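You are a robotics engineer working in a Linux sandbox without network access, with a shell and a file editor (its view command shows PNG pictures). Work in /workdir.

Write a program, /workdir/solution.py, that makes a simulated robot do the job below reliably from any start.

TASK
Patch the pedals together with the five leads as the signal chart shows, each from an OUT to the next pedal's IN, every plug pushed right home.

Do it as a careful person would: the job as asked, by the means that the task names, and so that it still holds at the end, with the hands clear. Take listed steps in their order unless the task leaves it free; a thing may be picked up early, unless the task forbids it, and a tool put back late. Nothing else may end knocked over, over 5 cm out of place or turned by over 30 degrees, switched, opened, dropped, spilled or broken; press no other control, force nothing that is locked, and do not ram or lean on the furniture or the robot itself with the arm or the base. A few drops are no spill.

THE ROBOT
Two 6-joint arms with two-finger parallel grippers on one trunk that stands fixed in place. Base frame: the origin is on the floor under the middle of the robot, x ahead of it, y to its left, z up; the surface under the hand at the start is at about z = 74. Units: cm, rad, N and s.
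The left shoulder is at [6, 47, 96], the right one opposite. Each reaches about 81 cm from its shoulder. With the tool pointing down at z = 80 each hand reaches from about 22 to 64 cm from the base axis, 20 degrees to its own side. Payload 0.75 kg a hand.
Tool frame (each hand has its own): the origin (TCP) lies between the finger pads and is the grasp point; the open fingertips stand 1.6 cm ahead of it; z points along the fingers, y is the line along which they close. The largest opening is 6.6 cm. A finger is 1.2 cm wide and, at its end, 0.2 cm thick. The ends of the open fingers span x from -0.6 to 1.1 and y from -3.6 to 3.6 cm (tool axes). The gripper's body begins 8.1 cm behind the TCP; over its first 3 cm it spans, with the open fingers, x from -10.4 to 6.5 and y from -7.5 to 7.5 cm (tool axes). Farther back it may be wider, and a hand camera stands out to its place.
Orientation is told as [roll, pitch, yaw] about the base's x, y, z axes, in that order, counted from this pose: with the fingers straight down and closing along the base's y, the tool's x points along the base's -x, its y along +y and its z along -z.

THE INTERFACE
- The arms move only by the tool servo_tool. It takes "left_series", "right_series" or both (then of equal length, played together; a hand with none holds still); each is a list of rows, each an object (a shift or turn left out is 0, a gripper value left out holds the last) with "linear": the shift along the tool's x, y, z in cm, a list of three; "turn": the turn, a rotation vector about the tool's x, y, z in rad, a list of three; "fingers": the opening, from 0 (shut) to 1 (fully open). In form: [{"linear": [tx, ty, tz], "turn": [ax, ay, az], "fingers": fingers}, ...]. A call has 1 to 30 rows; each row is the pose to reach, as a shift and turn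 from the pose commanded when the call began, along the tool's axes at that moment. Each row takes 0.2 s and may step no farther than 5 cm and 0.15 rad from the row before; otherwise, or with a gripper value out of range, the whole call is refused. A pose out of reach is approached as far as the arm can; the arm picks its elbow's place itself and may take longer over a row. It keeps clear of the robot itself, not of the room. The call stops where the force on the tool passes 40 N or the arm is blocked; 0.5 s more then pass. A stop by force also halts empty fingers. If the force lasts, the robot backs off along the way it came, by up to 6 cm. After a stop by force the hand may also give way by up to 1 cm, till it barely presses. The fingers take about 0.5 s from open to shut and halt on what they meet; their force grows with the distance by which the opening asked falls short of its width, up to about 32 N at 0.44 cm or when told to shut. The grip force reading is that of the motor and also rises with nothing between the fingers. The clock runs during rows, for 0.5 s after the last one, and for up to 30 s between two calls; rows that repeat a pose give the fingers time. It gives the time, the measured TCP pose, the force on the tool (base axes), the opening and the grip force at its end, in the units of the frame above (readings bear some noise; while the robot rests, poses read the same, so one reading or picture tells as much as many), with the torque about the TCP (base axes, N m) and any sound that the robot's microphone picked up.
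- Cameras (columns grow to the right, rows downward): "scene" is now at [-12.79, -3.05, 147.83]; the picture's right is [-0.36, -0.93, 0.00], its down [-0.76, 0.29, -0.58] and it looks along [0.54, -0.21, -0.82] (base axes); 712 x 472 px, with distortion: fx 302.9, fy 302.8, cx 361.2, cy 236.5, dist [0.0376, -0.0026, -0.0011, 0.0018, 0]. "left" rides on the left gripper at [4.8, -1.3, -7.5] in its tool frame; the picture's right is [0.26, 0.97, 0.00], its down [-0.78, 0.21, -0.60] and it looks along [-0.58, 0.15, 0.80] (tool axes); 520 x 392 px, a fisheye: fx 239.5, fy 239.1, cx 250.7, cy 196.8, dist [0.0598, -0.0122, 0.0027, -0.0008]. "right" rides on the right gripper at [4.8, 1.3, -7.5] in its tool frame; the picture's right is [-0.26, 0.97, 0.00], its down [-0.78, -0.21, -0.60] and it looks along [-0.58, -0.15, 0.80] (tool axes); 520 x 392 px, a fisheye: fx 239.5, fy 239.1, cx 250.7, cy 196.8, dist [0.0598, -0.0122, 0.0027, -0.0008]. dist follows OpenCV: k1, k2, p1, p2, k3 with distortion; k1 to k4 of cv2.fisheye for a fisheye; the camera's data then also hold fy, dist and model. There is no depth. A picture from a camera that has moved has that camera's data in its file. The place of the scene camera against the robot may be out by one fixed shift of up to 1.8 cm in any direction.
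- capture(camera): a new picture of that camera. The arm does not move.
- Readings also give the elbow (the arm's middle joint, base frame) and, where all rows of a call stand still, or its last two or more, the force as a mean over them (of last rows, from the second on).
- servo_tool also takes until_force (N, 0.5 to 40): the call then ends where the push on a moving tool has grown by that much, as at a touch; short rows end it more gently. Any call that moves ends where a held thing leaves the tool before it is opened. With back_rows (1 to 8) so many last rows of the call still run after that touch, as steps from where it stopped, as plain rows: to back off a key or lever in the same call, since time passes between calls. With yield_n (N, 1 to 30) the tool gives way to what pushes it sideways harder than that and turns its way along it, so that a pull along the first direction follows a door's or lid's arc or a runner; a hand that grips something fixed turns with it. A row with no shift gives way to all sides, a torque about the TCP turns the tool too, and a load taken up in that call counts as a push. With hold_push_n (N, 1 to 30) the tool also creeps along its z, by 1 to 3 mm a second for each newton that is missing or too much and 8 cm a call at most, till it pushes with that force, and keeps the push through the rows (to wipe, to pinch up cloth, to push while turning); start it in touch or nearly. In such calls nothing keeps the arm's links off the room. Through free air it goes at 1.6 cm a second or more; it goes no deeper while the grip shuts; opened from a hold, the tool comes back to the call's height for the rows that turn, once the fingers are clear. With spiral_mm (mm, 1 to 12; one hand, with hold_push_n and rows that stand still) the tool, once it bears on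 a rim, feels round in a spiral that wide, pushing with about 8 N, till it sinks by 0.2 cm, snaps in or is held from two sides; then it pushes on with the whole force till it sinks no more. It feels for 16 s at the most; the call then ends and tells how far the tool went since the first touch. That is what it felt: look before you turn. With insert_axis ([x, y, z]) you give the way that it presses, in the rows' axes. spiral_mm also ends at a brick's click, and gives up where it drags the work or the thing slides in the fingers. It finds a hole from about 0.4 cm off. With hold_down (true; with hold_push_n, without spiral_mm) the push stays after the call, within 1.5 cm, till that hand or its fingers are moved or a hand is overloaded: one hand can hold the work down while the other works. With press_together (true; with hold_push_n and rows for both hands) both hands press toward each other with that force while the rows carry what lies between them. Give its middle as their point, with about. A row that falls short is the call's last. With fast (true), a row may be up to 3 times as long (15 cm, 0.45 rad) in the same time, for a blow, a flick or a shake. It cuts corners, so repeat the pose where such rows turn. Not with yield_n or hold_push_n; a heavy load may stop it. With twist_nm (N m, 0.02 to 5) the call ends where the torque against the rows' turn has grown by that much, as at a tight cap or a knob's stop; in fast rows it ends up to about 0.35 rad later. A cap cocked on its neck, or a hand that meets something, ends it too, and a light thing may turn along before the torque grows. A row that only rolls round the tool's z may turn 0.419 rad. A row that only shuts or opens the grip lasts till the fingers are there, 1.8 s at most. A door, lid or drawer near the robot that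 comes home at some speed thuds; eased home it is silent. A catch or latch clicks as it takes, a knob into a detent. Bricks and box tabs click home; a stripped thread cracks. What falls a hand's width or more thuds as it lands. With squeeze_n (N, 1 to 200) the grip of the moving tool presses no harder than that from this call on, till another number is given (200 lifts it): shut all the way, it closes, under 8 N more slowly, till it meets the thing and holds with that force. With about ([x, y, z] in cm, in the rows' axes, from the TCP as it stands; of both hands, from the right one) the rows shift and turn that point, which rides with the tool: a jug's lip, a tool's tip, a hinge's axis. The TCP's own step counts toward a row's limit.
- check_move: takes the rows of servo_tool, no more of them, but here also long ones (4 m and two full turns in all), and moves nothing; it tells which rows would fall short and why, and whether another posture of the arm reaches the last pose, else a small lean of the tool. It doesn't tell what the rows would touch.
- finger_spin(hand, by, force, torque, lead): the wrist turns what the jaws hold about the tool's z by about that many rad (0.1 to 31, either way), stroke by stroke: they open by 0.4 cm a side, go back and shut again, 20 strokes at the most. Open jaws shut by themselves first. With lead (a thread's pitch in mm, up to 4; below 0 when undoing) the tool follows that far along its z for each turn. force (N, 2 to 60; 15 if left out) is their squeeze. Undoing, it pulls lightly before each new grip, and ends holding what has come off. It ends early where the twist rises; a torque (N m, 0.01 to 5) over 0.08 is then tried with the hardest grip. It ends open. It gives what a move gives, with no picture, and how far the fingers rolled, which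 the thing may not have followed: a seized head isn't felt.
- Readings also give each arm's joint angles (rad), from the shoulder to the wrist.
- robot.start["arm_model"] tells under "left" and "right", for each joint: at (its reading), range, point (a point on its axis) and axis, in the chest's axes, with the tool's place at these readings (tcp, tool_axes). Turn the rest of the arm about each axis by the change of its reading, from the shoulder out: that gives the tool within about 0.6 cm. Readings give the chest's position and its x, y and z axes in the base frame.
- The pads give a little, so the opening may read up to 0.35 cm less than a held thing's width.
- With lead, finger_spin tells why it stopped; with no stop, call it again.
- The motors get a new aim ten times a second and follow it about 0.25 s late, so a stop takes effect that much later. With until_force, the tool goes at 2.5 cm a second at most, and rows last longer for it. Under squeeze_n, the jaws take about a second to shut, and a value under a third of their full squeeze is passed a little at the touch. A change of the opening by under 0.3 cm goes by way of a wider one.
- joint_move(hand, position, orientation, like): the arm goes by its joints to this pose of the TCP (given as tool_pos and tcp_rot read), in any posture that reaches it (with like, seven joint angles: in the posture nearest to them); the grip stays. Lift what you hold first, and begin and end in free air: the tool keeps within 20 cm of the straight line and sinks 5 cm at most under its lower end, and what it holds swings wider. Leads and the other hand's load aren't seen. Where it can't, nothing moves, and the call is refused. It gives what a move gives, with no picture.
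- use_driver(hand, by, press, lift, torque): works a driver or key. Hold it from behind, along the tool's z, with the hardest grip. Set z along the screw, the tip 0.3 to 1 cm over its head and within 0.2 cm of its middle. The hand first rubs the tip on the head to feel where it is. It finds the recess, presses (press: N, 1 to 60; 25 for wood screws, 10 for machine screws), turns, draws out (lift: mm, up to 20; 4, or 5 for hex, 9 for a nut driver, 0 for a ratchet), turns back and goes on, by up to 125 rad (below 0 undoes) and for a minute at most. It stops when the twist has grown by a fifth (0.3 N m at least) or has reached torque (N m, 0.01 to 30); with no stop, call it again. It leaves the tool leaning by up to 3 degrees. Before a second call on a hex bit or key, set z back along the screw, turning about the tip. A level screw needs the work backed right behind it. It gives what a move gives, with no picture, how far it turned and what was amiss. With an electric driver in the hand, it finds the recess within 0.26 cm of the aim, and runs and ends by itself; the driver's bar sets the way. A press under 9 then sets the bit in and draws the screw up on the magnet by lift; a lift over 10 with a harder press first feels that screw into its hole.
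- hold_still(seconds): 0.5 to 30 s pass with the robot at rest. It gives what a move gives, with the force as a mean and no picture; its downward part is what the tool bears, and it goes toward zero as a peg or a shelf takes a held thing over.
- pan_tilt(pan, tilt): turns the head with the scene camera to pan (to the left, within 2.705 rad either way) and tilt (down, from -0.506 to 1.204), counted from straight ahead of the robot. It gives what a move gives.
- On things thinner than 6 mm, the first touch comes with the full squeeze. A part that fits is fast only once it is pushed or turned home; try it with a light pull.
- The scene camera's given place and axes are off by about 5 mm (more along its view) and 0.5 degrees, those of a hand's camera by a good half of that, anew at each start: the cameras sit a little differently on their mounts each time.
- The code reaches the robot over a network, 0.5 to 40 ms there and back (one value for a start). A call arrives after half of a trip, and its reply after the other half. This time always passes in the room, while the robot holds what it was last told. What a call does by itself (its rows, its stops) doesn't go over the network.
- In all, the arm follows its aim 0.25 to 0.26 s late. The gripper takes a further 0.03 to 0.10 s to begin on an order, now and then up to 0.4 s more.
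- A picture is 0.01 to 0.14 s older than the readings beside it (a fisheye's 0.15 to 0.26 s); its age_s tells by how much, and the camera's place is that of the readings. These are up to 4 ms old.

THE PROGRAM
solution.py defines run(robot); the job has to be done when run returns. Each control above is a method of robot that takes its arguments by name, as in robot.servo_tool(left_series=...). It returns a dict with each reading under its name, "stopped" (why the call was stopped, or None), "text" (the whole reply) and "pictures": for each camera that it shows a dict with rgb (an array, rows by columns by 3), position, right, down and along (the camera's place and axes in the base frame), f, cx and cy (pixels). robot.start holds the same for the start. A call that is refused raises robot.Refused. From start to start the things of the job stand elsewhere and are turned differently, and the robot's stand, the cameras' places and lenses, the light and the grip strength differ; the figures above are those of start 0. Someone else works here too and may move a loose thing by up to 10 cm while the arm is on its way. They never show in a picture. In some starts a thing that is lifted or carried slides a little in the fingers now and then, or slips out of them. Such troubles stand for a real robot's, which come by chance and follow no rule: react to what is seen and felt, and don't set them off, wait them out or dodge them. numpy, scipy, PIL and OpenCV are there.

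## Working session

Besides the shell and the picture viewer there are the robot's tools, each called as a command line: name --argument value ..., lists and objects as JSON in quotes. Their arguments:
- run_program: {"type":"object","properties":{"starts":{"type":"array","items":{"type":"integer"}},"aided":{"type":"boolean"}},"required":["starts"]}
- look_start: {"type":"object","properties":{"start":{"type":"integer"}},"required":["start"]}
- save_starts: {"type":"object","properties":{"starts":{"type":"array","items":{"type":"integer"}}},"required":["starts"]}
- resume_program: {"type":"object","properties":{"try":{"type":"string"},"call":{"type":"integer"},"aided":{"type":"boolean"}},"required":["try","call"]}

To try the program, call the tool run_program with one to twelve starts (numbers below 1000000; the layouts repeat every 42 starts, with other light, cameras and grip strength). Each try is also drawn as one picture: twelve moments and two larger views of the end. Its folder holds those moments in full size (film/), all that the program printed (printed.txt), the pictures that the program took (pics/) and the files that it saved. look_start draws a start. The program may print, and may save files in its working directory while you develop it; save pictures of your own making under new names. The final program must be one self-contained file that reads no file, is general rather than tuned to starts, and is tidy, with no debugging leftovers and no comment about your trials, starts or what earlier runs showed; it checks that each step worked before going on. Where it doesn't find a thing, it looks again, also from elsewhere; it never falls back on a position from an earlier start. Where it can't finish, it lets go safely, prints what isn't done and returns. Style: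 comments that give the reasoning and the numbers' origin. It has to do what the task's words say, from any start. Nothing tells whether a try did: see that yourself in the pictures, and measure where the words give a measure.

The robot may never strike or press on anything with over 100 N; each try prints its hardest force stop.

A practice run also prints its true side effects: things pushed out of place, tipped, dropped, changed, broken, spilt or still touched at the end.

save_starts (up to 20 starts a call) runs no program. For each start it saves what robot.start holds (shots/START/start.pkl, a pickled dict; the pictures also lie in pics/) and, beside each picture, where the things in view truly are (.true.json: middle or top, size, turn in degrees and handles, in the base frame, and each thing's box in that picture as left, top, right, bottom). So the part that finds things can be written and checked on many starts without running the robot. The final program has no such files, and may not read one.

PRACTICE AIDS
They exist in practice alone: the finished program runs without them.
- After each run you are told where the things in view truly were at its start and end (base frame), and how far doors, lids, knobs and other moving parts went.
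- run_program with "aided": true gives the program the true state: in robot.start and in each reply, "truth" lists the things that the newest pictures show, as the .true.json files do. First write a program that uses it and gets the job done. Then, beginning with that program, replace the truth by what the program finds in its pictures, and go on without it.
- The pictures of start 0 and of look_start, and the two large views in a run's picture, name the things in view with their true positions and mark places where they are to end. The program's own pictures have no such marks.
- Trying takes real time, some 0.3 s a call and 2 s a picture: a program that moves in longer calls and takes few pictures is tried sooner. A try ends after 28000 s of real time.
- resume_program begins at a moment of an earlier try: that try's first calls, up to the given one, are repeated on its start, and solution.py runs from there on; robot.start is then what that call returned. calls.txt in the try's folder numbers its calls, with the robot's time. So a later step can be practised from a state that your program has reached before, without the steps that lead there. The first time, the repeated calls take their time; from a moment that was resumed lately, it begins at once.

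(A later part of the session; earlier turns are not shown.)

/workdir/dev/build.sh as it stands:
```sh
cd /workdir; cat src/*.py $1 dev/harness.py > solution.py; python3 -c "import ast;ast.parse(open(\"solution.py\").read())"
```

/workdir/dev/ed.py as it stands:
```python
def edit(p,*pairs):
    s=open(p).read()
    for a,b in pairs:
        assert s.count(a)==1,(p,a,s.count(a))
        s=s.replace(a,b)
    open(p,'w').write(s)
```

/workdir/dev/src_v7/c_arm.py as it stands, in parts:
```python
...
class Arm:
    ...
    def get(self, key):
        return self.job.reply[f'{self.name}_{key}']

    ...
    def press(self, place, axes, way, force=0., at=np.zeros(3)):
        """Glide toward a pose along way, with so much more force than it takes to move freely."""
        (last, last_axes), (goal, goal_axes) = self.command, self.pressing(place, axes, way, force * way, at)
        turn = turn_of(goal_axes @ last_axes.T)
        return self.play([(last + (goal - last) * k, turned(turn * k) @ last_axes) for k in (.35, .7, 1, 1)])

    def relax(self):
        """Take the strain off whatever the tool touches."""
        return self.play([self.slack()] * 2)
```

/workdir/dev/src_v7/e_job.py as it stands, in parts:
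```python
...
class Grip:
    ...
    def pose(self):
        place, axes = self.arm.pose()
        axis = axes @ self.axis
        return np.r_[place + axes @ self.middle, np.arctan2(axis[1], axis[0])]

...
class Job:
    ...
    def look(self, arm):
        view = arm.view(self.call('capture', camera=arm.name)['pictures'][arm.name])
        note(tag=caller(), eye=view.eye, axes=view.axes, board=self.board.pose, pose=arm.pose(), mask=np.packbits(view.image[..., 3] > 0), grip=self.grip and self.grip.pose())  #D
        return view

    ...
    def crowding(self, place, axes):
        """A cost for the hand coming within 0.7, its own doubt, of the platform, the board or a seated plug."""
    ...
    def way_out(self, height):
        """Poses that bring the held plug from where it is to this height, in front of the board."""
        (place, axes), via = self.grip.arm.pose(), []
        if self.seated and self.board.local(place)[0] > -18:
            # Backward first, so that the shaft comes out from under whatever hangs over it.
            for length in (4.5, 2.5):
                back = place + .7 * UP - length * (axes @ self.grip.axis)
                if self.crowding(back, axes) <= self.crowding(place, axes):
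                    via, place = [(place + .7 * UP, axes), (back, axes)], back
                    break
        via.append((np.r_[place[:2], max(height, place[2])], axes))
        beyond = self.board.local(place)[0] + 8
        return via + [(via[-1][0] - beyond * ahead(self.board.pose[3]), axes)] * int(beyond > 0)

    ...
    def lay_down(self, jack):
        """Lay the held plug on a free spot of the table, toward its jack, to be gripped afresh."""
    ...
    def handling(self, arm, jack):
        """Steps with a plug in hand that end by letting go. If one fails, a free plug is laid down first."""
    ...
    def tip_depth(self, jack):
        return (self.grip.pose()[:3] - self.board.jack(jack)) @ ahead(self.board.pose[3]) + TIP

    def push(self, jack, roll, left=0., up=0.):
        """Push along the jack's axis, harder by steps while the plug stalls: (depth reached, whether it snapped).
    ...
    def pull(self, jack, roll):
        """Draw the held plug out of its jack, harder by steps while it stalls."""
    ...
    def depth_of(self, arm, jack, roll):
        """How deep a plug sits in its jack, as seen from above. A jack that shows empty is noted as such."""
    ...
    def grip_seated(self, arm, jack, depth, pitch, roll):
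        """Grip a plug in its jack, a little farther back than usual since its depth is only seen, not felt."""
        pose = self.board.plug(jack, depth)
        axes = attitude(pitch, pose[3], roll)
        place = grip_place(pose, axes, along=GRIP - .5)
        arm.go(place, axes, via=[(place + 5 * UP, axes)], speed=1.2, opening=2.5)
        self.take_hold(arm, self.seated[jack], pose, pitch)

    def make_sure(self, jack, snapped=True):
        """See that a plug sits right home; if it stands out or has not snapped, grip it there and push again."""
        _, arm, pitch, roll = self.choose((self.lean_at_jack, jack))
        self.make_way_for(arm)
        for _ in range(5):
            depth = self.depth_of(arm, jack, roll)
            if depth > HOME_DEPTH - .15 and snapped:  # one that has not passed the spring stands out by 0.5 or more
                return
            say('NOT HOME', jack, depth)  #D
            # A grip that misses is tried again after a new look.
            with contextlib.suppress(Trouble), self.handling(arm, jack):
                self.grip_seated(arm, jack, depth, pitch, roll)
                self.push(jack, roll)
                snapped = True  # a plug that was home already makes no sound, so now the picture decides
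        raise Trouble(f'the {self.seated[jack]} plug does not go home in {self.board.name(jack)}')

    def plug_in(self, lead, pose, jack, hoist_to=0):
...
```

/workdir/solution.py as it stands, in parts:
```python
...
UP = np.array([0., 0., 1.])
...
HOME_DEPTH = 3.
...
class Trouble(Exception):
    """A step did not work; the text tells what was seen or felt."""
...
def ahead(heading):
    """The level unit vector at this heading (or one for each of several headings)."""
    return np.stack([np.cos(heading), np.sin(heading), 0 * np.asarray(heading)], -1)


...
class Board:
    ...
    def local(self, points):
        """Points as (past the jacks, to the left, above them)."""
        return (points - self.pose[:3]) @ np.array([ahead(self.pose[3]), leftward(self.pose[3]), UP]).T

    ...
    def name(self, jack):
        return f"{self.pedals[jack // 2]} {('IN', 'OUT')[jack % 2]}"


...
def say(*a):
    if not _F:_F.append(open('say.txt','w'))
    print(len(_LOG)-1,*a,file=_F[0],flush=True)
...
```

View /workdir/tmp/a.png

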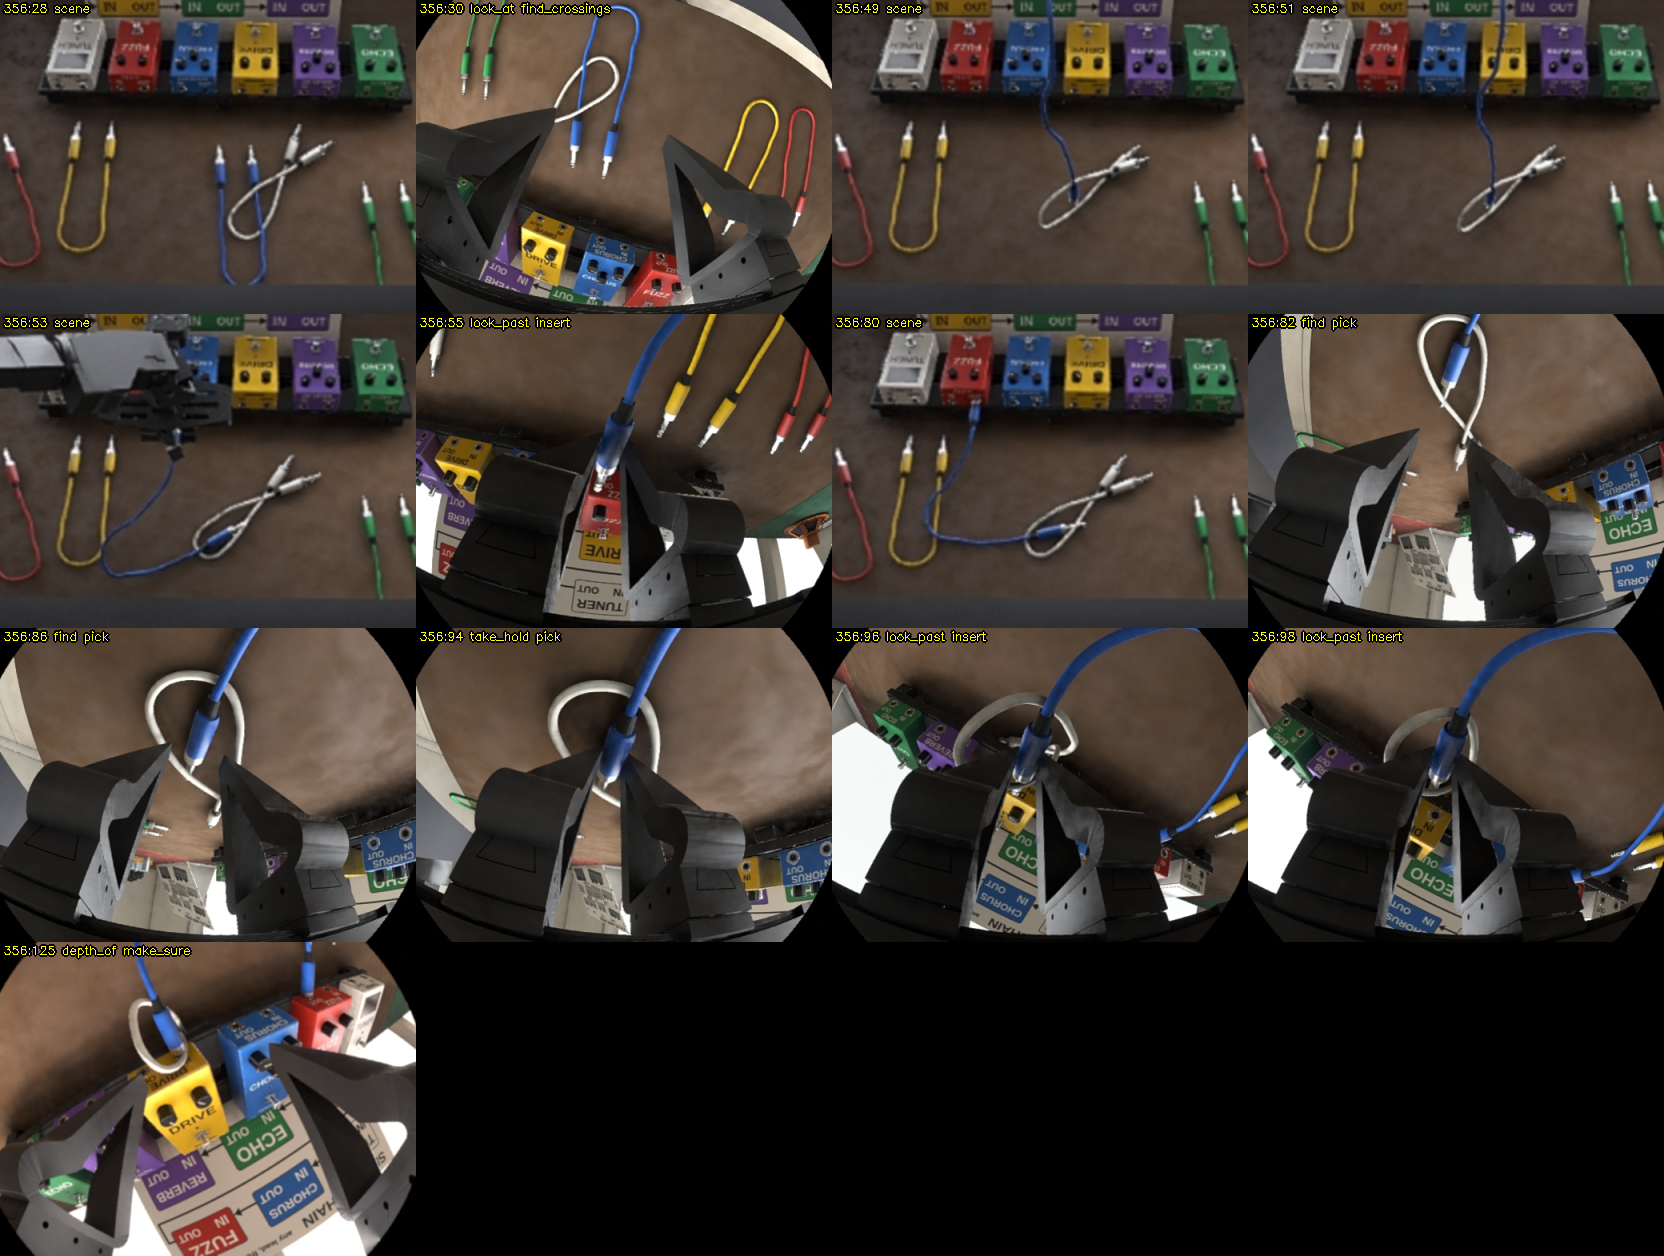

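```bash
cd /workdir && sed -n 110,175p runs/031_start356/say.txt | grep -v " to \[" | cut -c1-130; cat src/c_arm.py
```

```text
101   aim 0 0 [-0.57  0.01 -0.02] TRUE 
102   push 0 depth -0.12 off [ 0.   -0.02] rot [0.  0.3 0.2] [-14.  17.   3.] TRUE 
103   push 0 depth 0.23 off [0.   0.02] rot [0.1 0.3 0.3] [-14.  17.   2.] TRUE 
104   push 0 depth 0.58 off [-0.03  0.02] rot [0.1 0.3 0.2] [-14.  17.   3.] TRUE 
105   push 0 depth 0.95 off [-0.03 -0.01] rot [0.1 0.2 0.2] [-13.  17.   4.] TRUE 
106   push 0 depth 1.24 off [-0.1  -0.01] rot [0.  0.5 0.5] [-20.  21.   6.] TRUE 
107   push 0 depth 1.57 off [-0.08 -0.03] rot [0.  0.4 0.2] [-18.  20.   5.] TRUE 
108   push 0 depth 1.81 off [-0.09 -0.03] rot [-0.   0.6  0.3] [-22.  21.   6.] TRUE 
109   push 0 depth 1.87 off [-0.16 -0.06] rot [0.1 0.8 0.3] [-23.  23.   6.] TRUE 
110   push 2 depth 1.90 off [-0.15 -0.08] rot [0.3 0.7 0. ] [-15.  10.   6.] TRUE 
111   push 4 depth 1.96 off [-0.15 -0.09] rot [0.2 0.6 0.2] [-17.  11.   6.] TRUE 
112   push 6 depth 2.00 off [-0.15 -0.09] rot [0.2 0.6 0.1] [-18.  11.   4.] TRUE 
113   push 8 depth 2.03 off [-0.15 -0.09] rot [0.  0.7 0.2] [-25.  16.   6.] TRUE 
114   push 10 depth 2.26 off [-0.11 -0.08] rot [-0.1  0.5 -0. ] [-20.   9.   3.] TRUE 
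115   push 10 depth 2.54 off [-0.09 -0.07] rot [-0.2  0.3 -0.2] [-28.  21.   3.] TRUE 
116      | stopped in row 4 (left hand): the force on the tool passed its limit at 40 N (the readings are from after the stop); th
116   push 10 depth 2.65 off [-0.11 -0.08] rot [-0.4  0.4  0.1] [-5.  6.  2.] TRUE 
117      | stopped in row 4 (left hand): the force on the tool passed its limit at 40 N (the readings are from after the stop); th
117   push 12 depth 2.68 off [-0.13 -0.09] rot [-0.3  0.5  0.1] [-4.  3.  2.] TRUE 
118      | stopped in row 4 (left hand): the force on the tool passed its limit at 40 N (the readings are from after the stop); th
118   push 14 depth 2.71 off [-0.13 -0.11] rot [-0.3  0.5  0.2] [-3.  3.  3.] TRUE 
119      | stopped in row 4 (left hand): the force on the tool passed its limit at 40 N (the readings are from after the stop); th
119   push 16 depth 2.75 off [-0.14 -0.14] rot [-0.1  0.6  0.2] [-6.  6.  4.] TRUE 
120      | stopped in row 4 (left hand): the force on the tool passed its limit at 40 N (the readings are from after the stop); th
120   push 18 depth 2.82 off [-0.16 -0.13] rot [-0.2  0.6  0.3] [-4.  6.  4.] TRUE 
122 choose [(2.4, 'right', array([25., 20.]))]
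125   rings [8, 9, 4, 5] [] moved [-0.25 -0.02  0.    0.01]
125   seat 6 [-0.2  -0.08 -0.01  0.  ] 0.82 TRUE 
125 NOT HOME 6 2.8000000000000003
128   held 1.19 [ 0.03 -0.03  0.    0.  ] 0.73 None
129   push 0 depth 2.83 off [ 0.12 -0.01] rot [-0.2  0.7  0.3] [-15. -16.   7.] TRUE 
130   push 2 depth 2.84 off [ 0.15 -0.03] rot [-0.1  0.7 -0.1] [-3.  3.  7.] TRUE 
131   push 4 depth 2.83 off [ 0.12 -0.06] rot [-0.1  0.7  0.2] [-13.  -8.   5.] TRUE 
132   push 6 depth 2.82 off [ 0.11 -0.07] rot [-0.1  0.8  0.2] [-11.  -3.   6.] TRUE 
133   push 8 depth 2.82 off [ 0.1  -0.07] rot [-0.1  0.8  0.2] [-21. -14.   6.] TRUE 
134   push 10 depth 2.83 off [ 0.1  -0.08] rot [-0.1  0.8  0.2] [-22. -13.   5.] TRUE 
135   push 12 depth 2.84 off [ 0.09 -0.07] rot [-0.1  0.8  0.2] [-25. -13.   6.] TRUE 
136   push 14 depth 2.87 off [ 0.08 -0.08] rot [-0.1  0.8  0.2] [-23.  -5.   7.] TRUE 
137   push 16 depth 2.89 off [ 0.06 -0.09] rot [-0.2  0.8  0.2] [-33. -17.   5.] TRUE 
138   push 18 depth 2.92 off [ 0.04 -0.09] rot [-0.1  0.8  0.3] [-28.  -9.   6.] TRUE 
142   rings [4, 5, 8, 9] [6] moved [ 0.02 -0.04  0.    0.  ]
142   seat 6 [-0.2  -0.06 -0.01  0.  ] 0.81 TRUE 
142 NOT HOME 6 2.8000000000000003
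145   held 1.19 [-0.05 -0.03  0.    0.  ] 0.73 None
146   push 0 depth 2.78 off [ 0.16 -0.03] rot [-0.3  0.6  0.3] [-21. -22.   8.] TRUE 
147   push 2 depth 2.77 off [ 0.16 -0.04] rot [-0.2  0.8  0.4] [-16. -13.   5.] TRUE 
148   push 4 depth 2.78 off [ 0.15 -0.04] rot [-0.2  0.8  0.4] [-12.  -4.   7.] TRUE 
149   push 6 depth 2.79 off [ 0.14 -0.06] rot [-0.1  0.9  0.4] [-19. -11.   7.] TRUE 
150   push 8 depth 2.81 off [ 0.17 -0.07] rot [ 0.1  0.7 -0.1] [-11.   2.   7.] TRUE 
151   push 10 depth 2.80 off [ 0.16 -0.1 ] rot [0.  0.7 0.2] [-23. -11.   6.] TRUE 
152   push 12 depth 2.81 off [ 0.15 -0.1 ] rot [0.  0.7 0.3] [-25. -10.   7.] TRUE 
153   push 14 depth 2.83 off [ 0.12 -0.1 ] rot [-0.2  0.7  0.4] [-24.  -8.   6.] TRUE 
154   push 16 depth 2.85 off [ 0.1  -0.09] rot [-0.1  0.7  0.4] [-28. -10.   5.] TRUE 
155   push 18 depth 2.89 off [ 0.08 -0.09] rot [-0.1  0.7  0.4] [-30. -10.   6.] TRUE 
159   rings [8, 9, 4, 5] [] moved [-0.    0.03  0.    0.  ]
159   seat 6 [-0.2  -0.08 -0.01  0.  ] 0.81 TRUE 
159 NOT HOME 6 2.8000000000000003
162   held 1.15 [-0.05 -0.03 -0.01  0.  ] 0.74 None
163   push 0 depth 2.76 off [ 0.14 -0.01] rot [-0.2  0.6  0.4] [-19. -20.   8.] TRUE 

# ---------------------------------------------------------------- the arms

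DOWN = np.diag([-1., 1., -1.])  # the tool's axes with the fingers straight down
OUT_OF_REACH = 100  # a cost far above that of any pose that an arm can take


def attitude(pitch, heading=0., roll=0.):
    """Tool axes with the fingers leaning ahead by pitch, rolled about the level line at that heading."""
    return turned(heading * UP) @ turned([roll, 0, 0]) @ turned([0, -pitch, 0]) @ DOWN


class Arm:
    """One arm, moved in the frame of the head camera's pictures.

    The motors read the joints a little wrong, and each joint stops short of its command by its friction.
    The first is calibrated once; the second is learnt from every free move and added to the commands.
    """
    JOINTS = [0, 1, 3, 4, 5, 6]  # the third of the seven readings is a joint that this arm does not have
    WRIST = 20.  # behind the tool, by the arm's model
    LEVERS = np.array([1, 1, 1, WRIST, WRIST, WRIST])  # weighs turns against shifts
    STIFFNESS = np.array([150, 150, 230, 60, 60, 30.])  # N m / rad, from the sag under known pushes
    FRICTION = np.array([2.5, 17, 6.5, 4, 4, 3.5]) / 1000  # rad by which a joint trails its command
    SAG = np.array([1, -14, -4, -1, -1, 2]) / 1000  # rad by which its command must lead it against gravity
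    REACH = 59.3  # from shoulder to wrist: a little short of the straight arm's 60.5

    def __init__(self, job, name):
        self.job, self.name, self.side = job, name, 1 if name == 'left' else -1
        model, chest = job.reply['arm_model'][name], np.array(job.reply['chest position'], float)
        self.zero, self.limits = np.array(model['at'])[self.JOINTS], np.array(model['range'])[self.JOINTS]
        self.limits[2, 0] = .4  # the elbow is straight at 0.3, and must not fold over to the other side
        self.pivots = np.array(model['point'])[self.JOINTS] + chest
        self.shafts = np.array(model['axis'])[self.JOINTS]
        self.shafts /= np.linalg.norm(self.shafts, axis=1, keepdims=True)
        self.tool = np.array(model['tcp']) + chest, Rotation.from_matrix(np.array(model['tool_axes']).T).as_matrix()
        self.joint_error, self.base_error = np.zeros(6), np.zeros(3)
        (place, axes), camera = self.reading(), View(job.reply['pictures'][name])
        self.mount = (camera.eye - place) @ axes, axes.T @ camera.axes
        self.camera_shift, self.camera_turn = np.zeros(3), np.zeros(3)
        # Per joint: the middle and the half width of the band in which friction holds it, with covariance.
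        self.band = np.c_[self.SAG, self.FRICTION]
        self.band_doubt = np.array([np.diag([.003, .2 * width]) ** 2 for width in self.FRICTION])
        self.command = self.reading()[0] + .45 * UP, attitude(0)  # at rest the tool hangs a little under it
        self.touches = []  # the heights, against the calibration, at which the fingertips have met the table

    def get(self, key):
        return self.job.reply[f'{self.name}_{key}']

    def reading(self):
        axes = Rotation.from_euler('xyz', self.get('tcp_rot')).as_matrix() @ DOWN
        return np.array(self.get('tool_pos'), float), axes

    def forward(self, joints):
        """The tool's place and axes at these joint angles, and their Jacobian."""
        axes, shift, pivots, shafts = np.eye(3), np.zeros(3), [], []
        for pivot, shaft, angle in zip(self.pivots, self.shafts, joints - self.zero):
            pivots.append(axes @ pivot + shift)
            shafts.append(axes @ shaft)
            axes = axes @ turned(shaft * angle)
            shift = pivots[-1] - axes @ pivot
        place = axes @ self.tool[0] + shift
        return place, axes @ self.tool[1], np.vstack([np.cross(shafts, place - pivots).T, np.array(shafts).T])

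    def inverse(self, place, axes, joints):
        """The joint angles near the given ones that come closest to a pose, and the cm that are missing."""
        for _ in range(40):
            now, now_axes, jacobian = self.forward(joints)
            error = self.LEVERS * np.r_[place - now, turn_of(axes @ now_axes.T)]
            jacobian = self.LEVERS[:, None] * jacobian
            if np.linalg.norm(error) < 1e-4:
                break
            step = np.linalg.solve(jacobian.T @ jacobian + .05 * np.eye(6), jacobian.T @ error)
            joints = np.clip(joints + step * min(1, .4 / np.abs(step).max()), *self.limits.T)
        return joints, np.linalg.norm(error)

    def joints(self):
        return self.inverse(*self.reading(), np.array(self.get('joint angles'))[self.JOINTS])[0]

    def pose(self, joints=None):
        """Where the tool truly is, by the calibration."""
        place, axes, _ = self.forward((self.joints() if joints is None else joints) + self.joint_error)
        return place + self.base_error, axes

    def joints_for(self, place, axes, near):
        return self.inverse(place - self.base_error, axes, near + self.joint_error)[0] - self.joint_error

    def camera(self, joints):
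        place, axes = self.pose(joints)
        return place + axes @ (self.mount[0] + self.camera_shift), axes @ turned(self.camera_turn) @ self.mount[1]

    def view(self, picture):
        """A picture just taken by this hand, set at the camera's true pose and with the fingers masked."""
        view = View(picture)
        view.joints, (place, axes) = self.joints(), self.pose()
        view.eye, view.axes = self.camera(view.joints)
        for side in (1, -1):
            for piece in finger_pieces(self.get('opening') - .06, side):
                view.hide(place + piece @ axes.T)
        return view

    def calibrate(self, sightings):
        """Fit the arm's errors to (view, points of the room, their pixels); returns the typical miss in pixels.

        Each error is weighed against its likely size: the light wrist joints are the least true.
        """
        likely = np.r_[.015, .012, .012, .03, .03, .05, 1.5, 1.5, 1., .004, .004, .004]

        def misses(errors):
            self.joint_error, self.base_error, self.camera_turn = np.split(errors * likely, (6, 9))
            return np.concatenate([(view.project(points, *self.camera(view.joints)) - pixels).ravel()
                                   for view, points, pixels in sightings])

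        def robust(errors):
            miss = misses(errors) / .7
            return np.r_[miss / (1 + (miss / 2) ** 2) ** .25, errors]

        best = least_squares(robust, np.r_[self.joint_error, self.base_error, self.camera_turn] / likely).x
        return np.percentile(np.abs(misses(best)), 75)

    def wrist(self, place, axes):
        """From the shoulder to the wrist, for a pose of the tool."""
        return place - self.base_error - self.WRIST * axes[:, 2] - self.pivots[1]

    def within_reach(self, place, axes):
        wrist = self.wrist(place, axes)
        return place - wrist * max(1 - self.REACH / np.linalg.norm(wrist), 0), axes

    def strain(self, place, axes, easy):
        """A cost for a pose: the arm rubs hard once it is stretched farther than easy, its wrist turns
        wildly as the tool lines up with the forearm, and its last joint ends at 3.05."""
        stretch = np.linalg.norm(self.wrist(place, axes))
        if stretch > self.REACH - 1:
            return OUT_OF_REACH + stretch
        joints, missing = self.inverse(place - self.base_error, axes, self.zero)
        excess = np.maximum([stretch - easy, .4 - joints[4], abs(joints[5]) - 2.5], 0)
        return excess ** 2 @ (.1, 100, 50) + OUT_OF_REACH * (missing > .1)

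    def bands(self, joints):
        """The friction bands in this posture. The shoulder sags and rubs more the farther the wrist is out."""
        out = np.linalg.norm(self.wrist(*self.pose(joints))[:2]) - 40
        return self.band + np.outer([0, out, 0, 0, 0, 0], (-.00048, .0004))

    def slack(self):
        """The command that just bears the arm's weight where it stands. The robot falls back on it after a stop."""
        joints = self.joints()
        return self.forward(joints + self.bands(joints)[:, 0])[:2]

    def play(self, commands, opening=None):
        """Send poses as rows, 30 to a call, with more put between where a step nears a row's 5 cm or 0.15 rad."""
        poses, (last, last_axes) = [], self.command
        for place, axes in commands:
            turn = turn_of(axes @ last_axes.T)
            count = int(max(np.linalg.norm(place - last) / 4.8, np.linalg.norm(turn) / .14)) + 1
            poses += [(last + (place - last) * k / count, turned(turn * k / count) @ last_axes)
                      for k in range(1, count + 1)]
            last, last_axes = place, axes
        for first in range(0, len(poses), 30):
            origin, frame = self.command
            rows = [{'linear': ((place - origin) @ frame).tolist(), 'turn': turn_of(frame.T @ axes).tolist()}
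                    for place, axes in poses[first:first + 30]]
            if opening is not None:
                rows[0]['fingers'] = min(opening / FULL_OPENING, 1.)
            reply = self.job.call('servo_tool', **{f'{self.name}_series': rows})
            self.command = poses[first:first + 30][-1]
            if reply['stopped'] or 'commanded pose is now' in reply['text']:
                self.command = self.slack()
            if reply['stopped']:
                break
        return reply

    def fingers(self, opening):
        return self.play([self.command] * 4, opening)

    def go(self, place, axes=None, via=(), speed=3., opening=None, free=True):
        """Move along straight lines through the poses in via, at speed cm a row, easing out at the end.

        A free move is one that should touch nothing.
        """
        start = self.joints()
        last, last_axes = self.pose(start)
        axes = last_axes if axes is None else axes
        path, legs = [], list(via) + [(np.asarray(place, float), axes)]
        # The bands change with the posture, so what was learnt counts for less after a long move.
        self.band_doubt += np.diag([1.5e-4, .5e-4]) ** 2 * (4 + np.sum((legs[-1][0] - last) ** 2))
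        for number, (goal, goal_axes) in enumerate(legs, 1):
            turn = turn_of(goal_axes @ last_axes.T)
            if abs(start[5]) > 1.5 and np.sign(start[5]) * turn @ self.forward(start)[2][3:, 5] > 2:
                turn *= 1 - 2 * np.pi / np.linalg.norm(turn)  # the short way round leads into the last joint's end
            length = max(np.linalg.norm(goal - last), 30 * np.linalg.norm(turn), 1e-6)
            left = [0.]
            while left[-1] < length:
                left.append(left[-1] + (min(speed, .2 + .8 * left[-1]) if number == len(legs) else speed))
            for share in 1 - np.array(left[-2::-1]) / left[-1]:
                path.append(self.within_reach(last + (goal - last) * share, turned(turn * share) @ last_axes))
            last, last_axes = goal, goal_axes

        # A joint that has to move is commanded to the near edge of its band, less the doubt about that
        # edge: falling short is put right by a small push more, whereas going back costs the whole band.
        joints, since, commands = start, start.copy(), []
        aim, way, travel = self.inverse(*self.command, start)[0], np.zeros(6), np.zeros(6)
        for pose in path:
            joints = self.joints_for(*pose, joints)
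            bands = self.bands(joints)
            for j in np.flatnonzero(np.abs(joints - since) > np.array([.6, .6, .8, 1.5, 1.5, 3]) / 1000):
                change = joints[j] - since[j]
                travel[j] = abs(change) + (travel[j] if change * way[j] > 0 else 0)
                way[j], since[j] = np.sign(change), joints[j]
                edge = np.array([1, way[j]])
                aim[j] = joints[j] + edge @ bands[j] - .4 * way[j] * np.sqrt(edge @ self.band_doubt[j] @ edge)
            commands.append(self.forward(aim)[:2])
        reply = self.play(commands + commands[-1:], opening)
        if free and reply['stopped']:
            raise Trouble(f"the {self.name} arm was stopped: {reply['stopped']}")
        if free and np.linalg.norm(self.pose()[0] - path[-1][0]) > 2.5:
            self.command = self.slack()  # a command out of reach is dropped for the pose that the arm got to
            raise Trouble(f'the {self.name} arm did not get to where it was sent')
        if free:
            end = self.joints()
            # Where two wrist axes nearly line up, the readings hardly tell their angles apart.
            noise = .02 * np.linalg.norm(np.linalg.pinv(self.LEVERS[:, None] * self.forward(end)[2], 1e-4), axis=1)
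            for j in np.flatnonzero(way):
                direct = abs(travel[j] - abs(since[j] - start[j])) < 1e-4
                if direct or travel[j] > .015:  # else it may not have crossed its band since it turned back
                    stuck = direct and way[j] * (end[j] - start[j]) < .0004
                    surprise = aim[j] - end[j] + .002 * way[j] * stuck - bands[j] @ (1, way[j])
                    if not stuck or surprise * way[j] > 0:
                        self.learn(j, way[j], surprise, noise[j])
        say(self.name, 'to', np.round(place, 1), 'err', (self.pose()[0] - place).round(2), 'rot', np.degrees(turn_of(self.pose()[1] @ axes.T)).round(1), 'dq', ((self.joints() - joints) * 1e3).round(0), 'way', way.astype(int), 'c', (self.band[:, 0] * 1e3).round(0), 'w', (self.band[:, 1] * 1e3).round(0), 'F', np.round(self.get('force')), reply['stopped'] or '')  #D
        return reply

    def learn(self, joint, way, surprise, noise):
        """One Kalman step for a joint's friction band, from how much more it trailed than was expected."""
        edge, doubt = np.array([1, way]), self.band_doubt[joint]
        gain = doubt @ edge / (edge @ doubt @ edge + noise ** 2)
        sag, friction = self.SAG[joint], self.FRICTION[joint]
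        self.band[joint] = np.clip(self.band[joint] + gain * surprise, (sag - .02, .5 * friction),
                                   (sag + .02, 1.8 * friction))
        doubt -= np.outer(gain, edge @ doubt)

    def pressing(self, place, axes, way, force, at):
        """The command for a pose reached along way, with a force borne at an offset from the tool."""
        joints = self.joints_for(place, axes, self.joints())
        jacobian, bands = self.forward(joints)[2], self.bands(joints)
        ways = np.clip(np.linalg.solve(jacobian, np.r_[way, 0, 0, 0]) / .002, -1, 1)
        give = jacobian.T @ np.r_[force, np.cross(at, force)] / 100 / self.STIFFNESS
        return self.forward(joints + bands[:, 0] + ways * bands[:, 1] + give)[:2]

    def press(self, place, axes, way, force=0., at=np.zeros(3)):
        """Glide toward a pose along way, with so much more force than it takes to move freely."""
        (last, last_axes), (goal, goal_axes) = self.command, self.pressing(place, axes, way, force * way, at)
        turn = turn_of(goal_axes @ last_axes.T)
        return self.play([(last + (goal - last) * k, turned(turn * k) @ last_axes) for k in (.35, .7, 1, 1)])

    def relax(self):
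        """Take the strain off whatever the tool touches."""
        return self.play([self.slack()] * 2)
```

```bash
cd /workdir && cat src/a_head.py && cat dev/harness.py dev/faults.py dev/ed.py dev/sum.py
```

```text
"""Patch six pedals together with five leads, in the order that the signal chart shows.

The head camera reads the chart and finds the board and the plugs. Each arm is then calibrated on the
jacks, since its true pose is some degrees off its readings. Plug by plug: grip the barrel where it
lies (the table sets it level), line it up with the jack in the hand's camera, push till it snaps home,
let go and check it. Units are cm, rad and N; names that end in _deg are degrees. A pose with four numbers
is (x, y, z, heading). The sizes and paints of things are as measured in the cameras' pictures.
"""
import contextlib
import copy
import functools
import itertools

import cv2
import numpy as np
from scipy.optimize import least_squares, linear_sum_assignment
from scipy.spatial.transform import Rotation

UP = np.array([0., 0., 1.])
TABLE_Z, FULL_OPENING = 74., 6.6  # given with the robot

# The plug, along its axis from its middle: 7 long, of which 3 go into the jack.
PLUG_RADIUS = .65
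TIP = 3.5
HOME_DEPTH = 3.
GRIP = -1.5  # on the barrel, with the fingers clear of the pedal when the plug is home
CABLE, SHAFT = -5.6, 2.  # where else it can be taken up: just behind its rubber boot, and amid its shaft
LEAD_LENGTH = 37.  # from the middle of one plug to that of the other

# The board: six pedals in a row, with IN on the left and OUT on the right of the face toward the robot.
PEDAL_PITCH = 9.2
JACK_SIDE = 1.8  # from the middle of the face
JACK_HEIGHT = 4.6  # above the table
PEDAL_TOP, KNOB_TOP = 3.1, 4.5  # above the jacks
BOARD_DEPTH, BOARD_LENGTH = 11.8, 57.
CHART_DEPTH = 23.  # behind the jacks

# Paints in middling light. Only their ratios count, so that exposure and colour cast drop out.
WOOD, METAL, RUBBER = (77, 61, 47), (205, 200, 190), (36, 34, 32)
LEADS = {'red': (160, 58, 50), 'yellow': (180, 147, 50), 'blue': (55, 84, 138),
         'white': (190, 185, 170), 'green': (54, 114, 68)}
PEDALS = {'TUNER': (125, 120, 102), 'FUZZ': (122, 34, 26), 'CHORUS': (31, 59, 94),
          'DRIVE': (132, 95, 12), 'REVERB': (66, 44, 80), 'ECHO': (34, 72, 40)}
RING, HOLE = (88, 79, 69), (26, 24, 20)


class Trouble(Exception):
    """A step did not work; the text tells what was seen or felt."""


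# ---------------------------------------------------------------- geometry

def turned(vector):
    return cv2.Rodrigues(np.asarray(vector, float))[0]


def turn_of(matrix):
    return Rotation.from_matrix(matrix).as_rotvec()


def ahead(heading):
    """The level unit vector at this heading (or one for each of several headings)."""
    return np.stack([np.cos(heading), np.sin(heading), 0 * np.asarray(heading)], -1)


def leftward(heading):
    return ahead(np.asarray(heading) + np.pi / 2)


def wrapped(angle):
    return (angle + np.pi) % (2 * np.pi) - np.pi


def span(low, high, step):
    """Evenly spaced values from low to high, about one step apart."""
    return np.linspace(low, high, int(round(abs(high - low) / step)) + 1)


def grid(*axes):
    return np.array(list(itertools.product(*axes)), float)


import pickle as _pk, time as _tm, traceback as _tb
np.set_printoptions(suppress=True,linewidth=300,precision=2)
_LOG=[];_F=[]
def say(*a):
    if not _F:_F.append(open('say.txt','w'))
    print(len(_LOG)-1,*a,file=_F[0],flush=True)
import sys as _sys
def caller(): return _sys._getframe(2).f_code.co_name+' '+_sys._getframe(3).f_code.co_name
def note(**k): _LOG[-1][2].setdefault('notes',[]).append(_pk.loads(_pk.dumps(k)))
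def truth(name):
    for n,k,o in _LOG[::-1]:
        P=[x for x in o.get('truth') or [] if x['name']==name]
        if P: return [(*x['centre'],x.get('yaw',0)+90,x.get('tilt') or 0) for x in P]
def true_miss(lead,y):
    if not truth('pedalboard'): return ''
    B=truth('pedalboard')[0];a=np.radians(B[3]);J=np.r_[B[:2],78.6]-6*ahead(a)+y*leftward(a)
    P=min(truth(lead+' plug') or [(0,0,0,0,0)],key=lambda x:np.linalg.norm(x[:3]-J+2*ahead(a)));h=wrapped(2*(np.radians(P[3])-a))/2
    tip=P[:3]+3.5*ahead(a+h)+3.5*UP*np.radians(P[4]-90)*TS;d=tip-J
    return 'd %.2f l %.2f v %.2f yaw %.0f tilt %d'%(d@ahead(a),d@leftward(a),d[2],np.degrees(h),P[4])
TS=-1
def _pack(o):
    o=dict(o)
    if o.get('pictures'): o['pictures']={c:{**{k:v for k,v in p.items() if k!='rgb'},'png':cv2.imencode('.png',p['rgb'])[1]} for c,p in o['pictures'].items()}
    return o
class _Spy:
    def __init__(s,r): s.r=r;s.start=r.start;s.Refused=r.Refused;_LOG.append(('start',{},_pack(r.start)))
    def __getattr__(s,n):
        def f(**k):
            o=getattr(s.r,n)(**k);_LOG.append((n,k,_pack(o)))
            x=[l for l in o['text'].split('\n') if not l.startswith(('left','right','chest','head','time','stops so'))]
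            if x and n!='capture': say('     |',' | '.join(x)[:240])
            return o
        return f
_run=run
def run(robot):
    try:_run(_Spy(robot))
    except Exception: say(_tb.format_exc());raise
    finally:_pk.dump(_LOG,open('log.pkl','wb'))

# fault injection, for practice only
_rng=[];_carry=Job.carry;_plug_in=Job.plug_in;_state={}
def _faulty_plug_in(self,lead,pose,jack,hoist_to=0):
    if not _rng:
        _rng.append(np.random.default_rng(int(abs(self.robot.start['left_tool_pos'][0]*1e4+self.robot.start['right_tool_pos'][1]*1e2+self.robot.start['left_tool_pos'][1]*1e6))))
        p=_rng[0].permutation([4,5,6,7,8,9]).tolist()
        _state['todo']={p[0]:'drop4',p[1]:'drop4',p[2]:'drop',int(_rng[0].integers(0,4)):'cable'}
    r=_rng[0];kind=_state['todo'].pop(len(self.seated),None)
    _state.update(kind=kind,at=int(r.choice([0,1,1,2])),n=0)
    if kind=='drop4': _state.update(kind='drop',at=5 if 0 else 4)
    if kind=='cable':
        self.misses+=[(lead,pose,np.nan)]*3;say('FAULT cable')
        try: return _plug_in(self,lead,pose,jack,hoist_to)
        finally: self.misses=[m for m in self.misses if m[1] is not pose]
    return _plug_in(self,lead,pose,jack,hoist_to)
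def _faulty_carry(self,*move,**options):
    r=_rng[0];arm=self.grip.arm
    if _state['kind']=='drop' and _state['n']==_state['at']:
        _state['kind']=None
        if _state['at']==0 and options.get('via'):
            via=options['via'];arm.go(*via[-1],via=via[:-1],speed=2);options['via']=[]
        say('FAULT drop at',_state['at'],self.grip.pose())
        arm.fingers(2.5);arm.fingers(0)
    _state['n']+=1
    return _carry(self,*move,**options)
Job.plug_in=_faulty_plug_in;Job.carry=_faulty_carry
_step=Job.step
def _faulty_step(self):
    if _rng:
        if 'over' not in _state: _state['over']=[[7,9],[1,7],[3,9],[5,9]][int(abs(self.robot.start['left_tool_pos'][0])*100)%4] if abs(self.board.pose[1]-18)>3 else [9]
        if len(self.seated) in _state['over']:
            _state['over'].remove(len(self.seated));self.setbacks=5;say('FAULT over')
    return _step(self)
Job.step=_faulty_step
def edit(p,*pairs):
    s=open(p).read()
    for a,b in pairs:
        assert s.count(a)==1,(p,a,s.count(a))
        s=s.replace(a,b)
    open(p,'w').write(s)
import sys,glob,re
for d in sorted(glob.glob('runs/'+sys.argv[1]+'*')):
    try: L=open(d+'/say.txt').read().split('\n')
    except Exception as e: print(d,e);continue
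    res=[l for l in L if 'RESULT' in l];b=[l for l in L if ' board ' in l[:12]]
    print('==',d[5:],'results',len(res),'snaps',sum('heard: snap' in l for l in L),'| last',b[-1][:48] if b else '')
    for l in L:
        if re.search(r'FAULT|START OVER|PARTNER|TROUBLE|DRAW|RIM|NOT HOME|NOT SEEN|LAY DOWN|SEARCH|Traceback|Error|SLID|  \| (?!heard: snap$)',l): print('   ',l[:170])
```

```bash
cd /workdir && python3 - <<'E'
exec(open('dev/ed.py').read())
edit('src/e_job.py',
('''        if self.seated and self.board.local(place)[0] > -18:
            # Backward first, so that the shaft comes out from under whatever hangs over it.
            for length in (4.5, 2.5):
                back = place + .7 * UP - length * (axes @ self.grip.axis)
                if self.crowding(back, axes) <= self.crowding(place, axes):
                    via, place = [(place + .7 * UP, axes), (back, axes)], back
                    break
''','''        for length in (4.5, 2.5):  # backward first, so that the shaft comes out from under any cable across it
            back = place + .7 * UP - length * (axes @ self.grip.axis)
            if self.crowding(back, axes) <= self.crowding(place, axes):
                via, place = [(place + .7 * UP, axes), (back, axes)], back
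                break
'''),
('''        for _ in range(5):
            depth = self.depth_of(arm, jack, roll)
            if depth > HOME_DEPTH - .15 and snapped:  # one that has not passed the spring stands out by 0.5 or more
                return
            say('NOT HOME', jack, depth)  #D
            # A grip that misses is tried again after a new look.
            with contextlib.suppress(Trouble), self.handling(arm, jack):
                self.grip_seated(arm, jack, depth, pitch, roll)
                self.push(jack, roll)
                snapped = True  # a plug that was home already makes no sound, so now the picture decides
        raise Trouble(f'the {self.seated[jack]} plug does not go home in {self.board.name(jack)}')
''','''        lead, pushes = self.seated[jack], 0
        for _ in range(5):
            depth = self.depth_of(arm, jack, roll)
            # The picture tells the depth to 0.1. It decides alone after a push, which is silent if the plug was home.
            if depth > HOME_DEPTH - .15 and (snapped or pushes):
                return
            say('NOT HOME', jack, depth)  #D
            # A grip that misses is tried again after a new look.
            with contextlib.suppress(Trouble), self.handling(arm, jack):
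                self.grip_seated(arm, jack, depth, pitch, roll)
                if snapped or pushes < 2:
                    snapped |= self.push(jack, roll)[1]
                    pushes += 1
                else:  # a cable may be caught on its shaft, and is shed when the plug is taken up afresh
                    self.pull(jack, roll)
                    self.lay_down(jack)
            if jack not in self.seated:
                break
        raise Trouble(f'the {lead} plug does not go home in {self.board.name(jack)}')
'''))
E
cat > dev/oldway.py <<'E'

_way=Job.way_out
def _old_way(self,height):
    place,axes=self.grip.arm.pose()
    if len(self.seated)>=2 or _used or self.seated and self.board.local(place)[0] > -18: return _way(self,height)
    via=[(np.r_[place[:2], max(height, place[2])], axes)]
    beyond = self.board.local(place)[0] + 8
    if self.seated: _used.append(1)
    return via + [(via[-1][0] - beyond * ahead(self.board.pose[3]), axes)] * int(beyond > 0)
_used=[]
Job.way_out=_old_way
E
sh dev/build.sh dev/oldway.py && python3 -c "import ast;ast.parse(open('solution.py').read())"
```

```text
(no output)
```

run_program --starts '[356]'

```text
start 356: the program ran to its end; ended at 785 s after 500 calls; force stops 3, the hardest at 40 N; side effects: none; picture: runs/032_start356/film.png
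truly, at the start (base frame, cm): red patch lead middle [30.4, 30.6, 74.3]; red plug middle [39.9, 38.1, 74.6], turned -65.0 degrees; red plug middle [42.2, 33.4, 74.6], turned -64.0 degrees; yellow patch lead middle [32.7, 21.3, 74.3]; yellow plug middle [44.4, 24.2, 74.6], turned -89.0 degrees; yellow plug middle [44.5, 19.0, 74.6], turned -88.0 degrees; blue patch lead middle [28.3, -0.4, 74.5]; blue plug middle [40.2, 2.7, 74.6], turned -87.0 degrees; blue plug middle [40.1, -2.0, 74.6], turned -85.0 degrees; white patch lead middle [34.2, -3.5, 74.7]; white plug middle [44.1, -8.3, 74.7], turned 72.0 degrees; white plug middle [42.5, -11.9, 74.7], turned 38.0 degrees; green patch lead middle [22.1, -20.7, 74.3]; green plug middle [33.8, -17.8, 74.6], turned -88.0 degrees; green plug middle [34.0, -23.0, 74.6], turned -88.0 degrees; pedalboard middle [57.0, 2.0, 78.5], turned -92.0 degrees
truly, at the end (base frame, cm): red patch lead middle [39.8, 16.2, 77.2]; red plug middle [51.1, 23.4, 78.6], turned -91.0 degrees; red plug middle [50.7, 8.6, 78.6], turned -92.0 degrees; yellow patch lead middle [39.5, 11.7, 77.1]; yellow plug middle [51.0, 17.8, 78.6], turned -91.0 degrees; yellow plug middle [50.6, 5.0, 78.6], turned -92.0 degrees; blue patch lead middle [39.8, 7.1, 76.5]; blue plug middle [50.9, 14.2, 78.6], turned -91.0 degrees; blue plug middle [50.4, -0.6, 78.6], turned -92.0 degrees; white patch lead middle [39.7, -11.6, 77.7]; white plug middle [50.3, -4.2, 78.6], turned -93.0 degrees; white plug middle [49.9, -19.0, 78.6], turned 88.0 degrees; green patch lead middle [38.9, -15.1, 76.9]; green plug middle [50.2, -9.8, 78.6], turned -92.0 degrees; green plug middle [49.8, -22.6, 78.6], turned -92.0 degrees
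All five leads are patched, and every plug was seen right home.
0 troubles
```

```bash
cd /workdir && cat > dev/short.py <<'E'

_push=Job.push;_cnt={}
class _Stop(Exception):pass
def _short_push(self,jack,roll,left=0.,up=0.):
    n=len(self.seated)-(jack in self.seated)
    stop={0:2.3,1:2.55,3:1.8,4:2.45}.get(n)
    if stop is None or _cnt.get(n,0)>=3: return _push(self,jack,roll,left,up)
    _cnt[n]=_cnt.get(n,0)+1
    arm=self.grip.arm;press=arm.press;heard=[]
    def p(*a,**k):
        if self.tip_depth(jack)>stop or _cnt[n]>1: raise _Stop
        r=press(*a,**k);heard.append('snap' in r['text']);return r
    arm.press=p
    try: return _push(self,jack,roll,left,up)
    except _Stop:
        say('FAULT short',self.tip_depth(jack),any(heard));arm.relax();return self.tip_depth(jack),any(heard)
    finally: del arm.press
Job.push=_short_push
E
sh dev/build.sh dev/short.py
```

```text
(no output)
```

run_program --starts '[356,337]' --aided true

```text
start 356: the program ran to its end; ended at 1165 s after 741 calls; force stops 3, the hardest at 40 N; side effects: none; picture: runs/033_start356/film.png
truly, at the start (base frame, cm): red patch lead middle [30.4, 30.6, 74.3]; red plug middle [39.9, 38.1, 74.6], turned -65.0 degrees; red plug middle [42.2, 33.4, 74.6], turned -64.0 degrees; yellow patch lead middle [32.7, 21.3, 74.3]; yellow plug middle [44.4, 24.2, 74.6], turned -89.0 degrees; yellow plug middle [44.5, 19.0, 74.6], turned -88.0 degrees; blue patch lead middle [28.3, -0.4, 74.5]; blue plug middle [40.2, 2.7, 74.6], turned -87.0 degrees; blue plug middle [40.1, -2.0, 74.6], turned -85.0 degrees; white patch lead middle [34.2, -3.5, 74.7]; white plug middle [44.1, -8.3, 74.7], turned 72.0 degrees; white plug middle [42.5, -11.9, 74.7],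 turned 38.0 degrees; green patch lead middle [22.1, -20.7, 74.3]; green plug middle [33.8, -17.8, 74.6], turned -88.0 degrees; green plug middle [34.0, -23.0, 74.6], turned -88.0 degrees; pedalboard middle [57.0, 2.0, 78.5], turned -92.0 degrees
truly, at the end (base frame, cm): red patch lead middle [40.4, 16.5, 77.1]; red plug middle [51.8, 23.5, 78.6], turned -92.0 degrees; red plug middle [51.1, 8.7, 78.6], turned -93.0 degrees; yellow patch lead middle [40.1, 7.5, 77.0]; yellow plug middle [51.4, 14.3, 78.6], turned -92.0 degrees; yellow plug middle [50.8, -0.5, 78.6], turned -93.0 degrees; blue patch lead middle [40.2, 12.0, 76.5]; blue plug middle [51.5, 17.9, 78.6], turned -92.0 degrees; blue plug middle [51.0, 5.1, 78.6], turned -93.0 degrees; white patch lead middle [40.1, -11.0, 77.3]; white plug middle [50.6, -4.1, 78.6], turned 89.0 degrees; white plug middle [50.0, -18.8, 78.6], turned 87.0 degrees; green patch lead middle [38.8, -15.5, 77.1]; green plug middle [50.4, -9.7, 78.6], turned -92.0 degrees; green plug middle [49.8, -22.4, 78.6], turned -93.0 degrees
All five leads are patched, and every plug was seen right home.
3 troubles

start 337: the program ran to its end; ended at 1197 s after 769 calls; force stops 5, the hardest at 40 N; side effects: none; picture: runs/033_start337/film.png
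truly, at the start (base frame, cm): red patch lead middle [20.5, 34.1, 74.3]; red plug middle [31.3, 39.6, 74.6], turned -75.0 degrees; red plug middle [32.6, 34.6, 74.6], turned -75.0 degrees; yellow patch lead middle [25.0, 24.5, 74.3]; yellow plug middle [37.0, 24.1, 74.6], turned -104.0 degrees; yellow plug middle [35.8, 19.1, 74.6], turned -104.0 degrees; blue patch lead middle [22.2, 3.2, 74.5]; blue plug middle [31.7, 10.6, 74.6], turned -64.0 degrees; blue plug middle [33.9, 5.9, 74.6], turned -64.0 degrees; white patch lead middle [19.9, 0.4, 74.4]; white plug middle [31.9, 0.9, 74.6], turned -98.0 degrees; white plug middle [31.1, -4.3, 74.6], turned -101.0 degrees; green patch lead middle [24.8, -20.2, 74.3]; green plug middle [33.6, -11.9, 74.6], turned -59.0 degrees; green plug middle [36.3, -16.4, 74.6], turned -59.0 degrees; pedalboard middle [49.6, 11.5, 78.5], turned -92.0 degrees
truly, at the end (base frame, cm): red patch lead middle [32.6, 25.9, 77.2]; red plug middle [44.0, 32.9, 78.6], turned -92.0 degrees; red plug middle [43.4, 18.2, 78.6], turned -93.0 degrees; yellow patch lead middle [32.3, 16.3, 76.6]; yellow plug middle [43.4, 23.8, 78.6], turned -92.0 degrees; yellow plug middle [43.0, 9.0, 78.6], turned -93.0 degrees; blue patch lead middle [32.3, 21.5, 76.8]; blue plug middle [43.8, 27.3, 78.6], turned -92.0 degrees; blue plug middle [43.3, 14.6, 78.6], turned -92.0 degrees; white patch lead middle [31.6, -1.7, 77.0]; white plug middle [42.3, -9.4, 78.6], turned 87.0 degrees; white plug middle [42.9, 5.3, 78.6], turned 88.0 degrees; green patch lead middle [31.2, -6.0, 77.0]; green plug middle [42.7, -0.2, 78.6], turned -92.0 degrees; green plug middle [42.2, -13.0, 78.6], turned -93.0 degrees; valve holder middle [36.5, -75.4, 75.3],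 turned -90.0 degrees
All five leads are patched, and every plug was seen right home.
5 troubles
```

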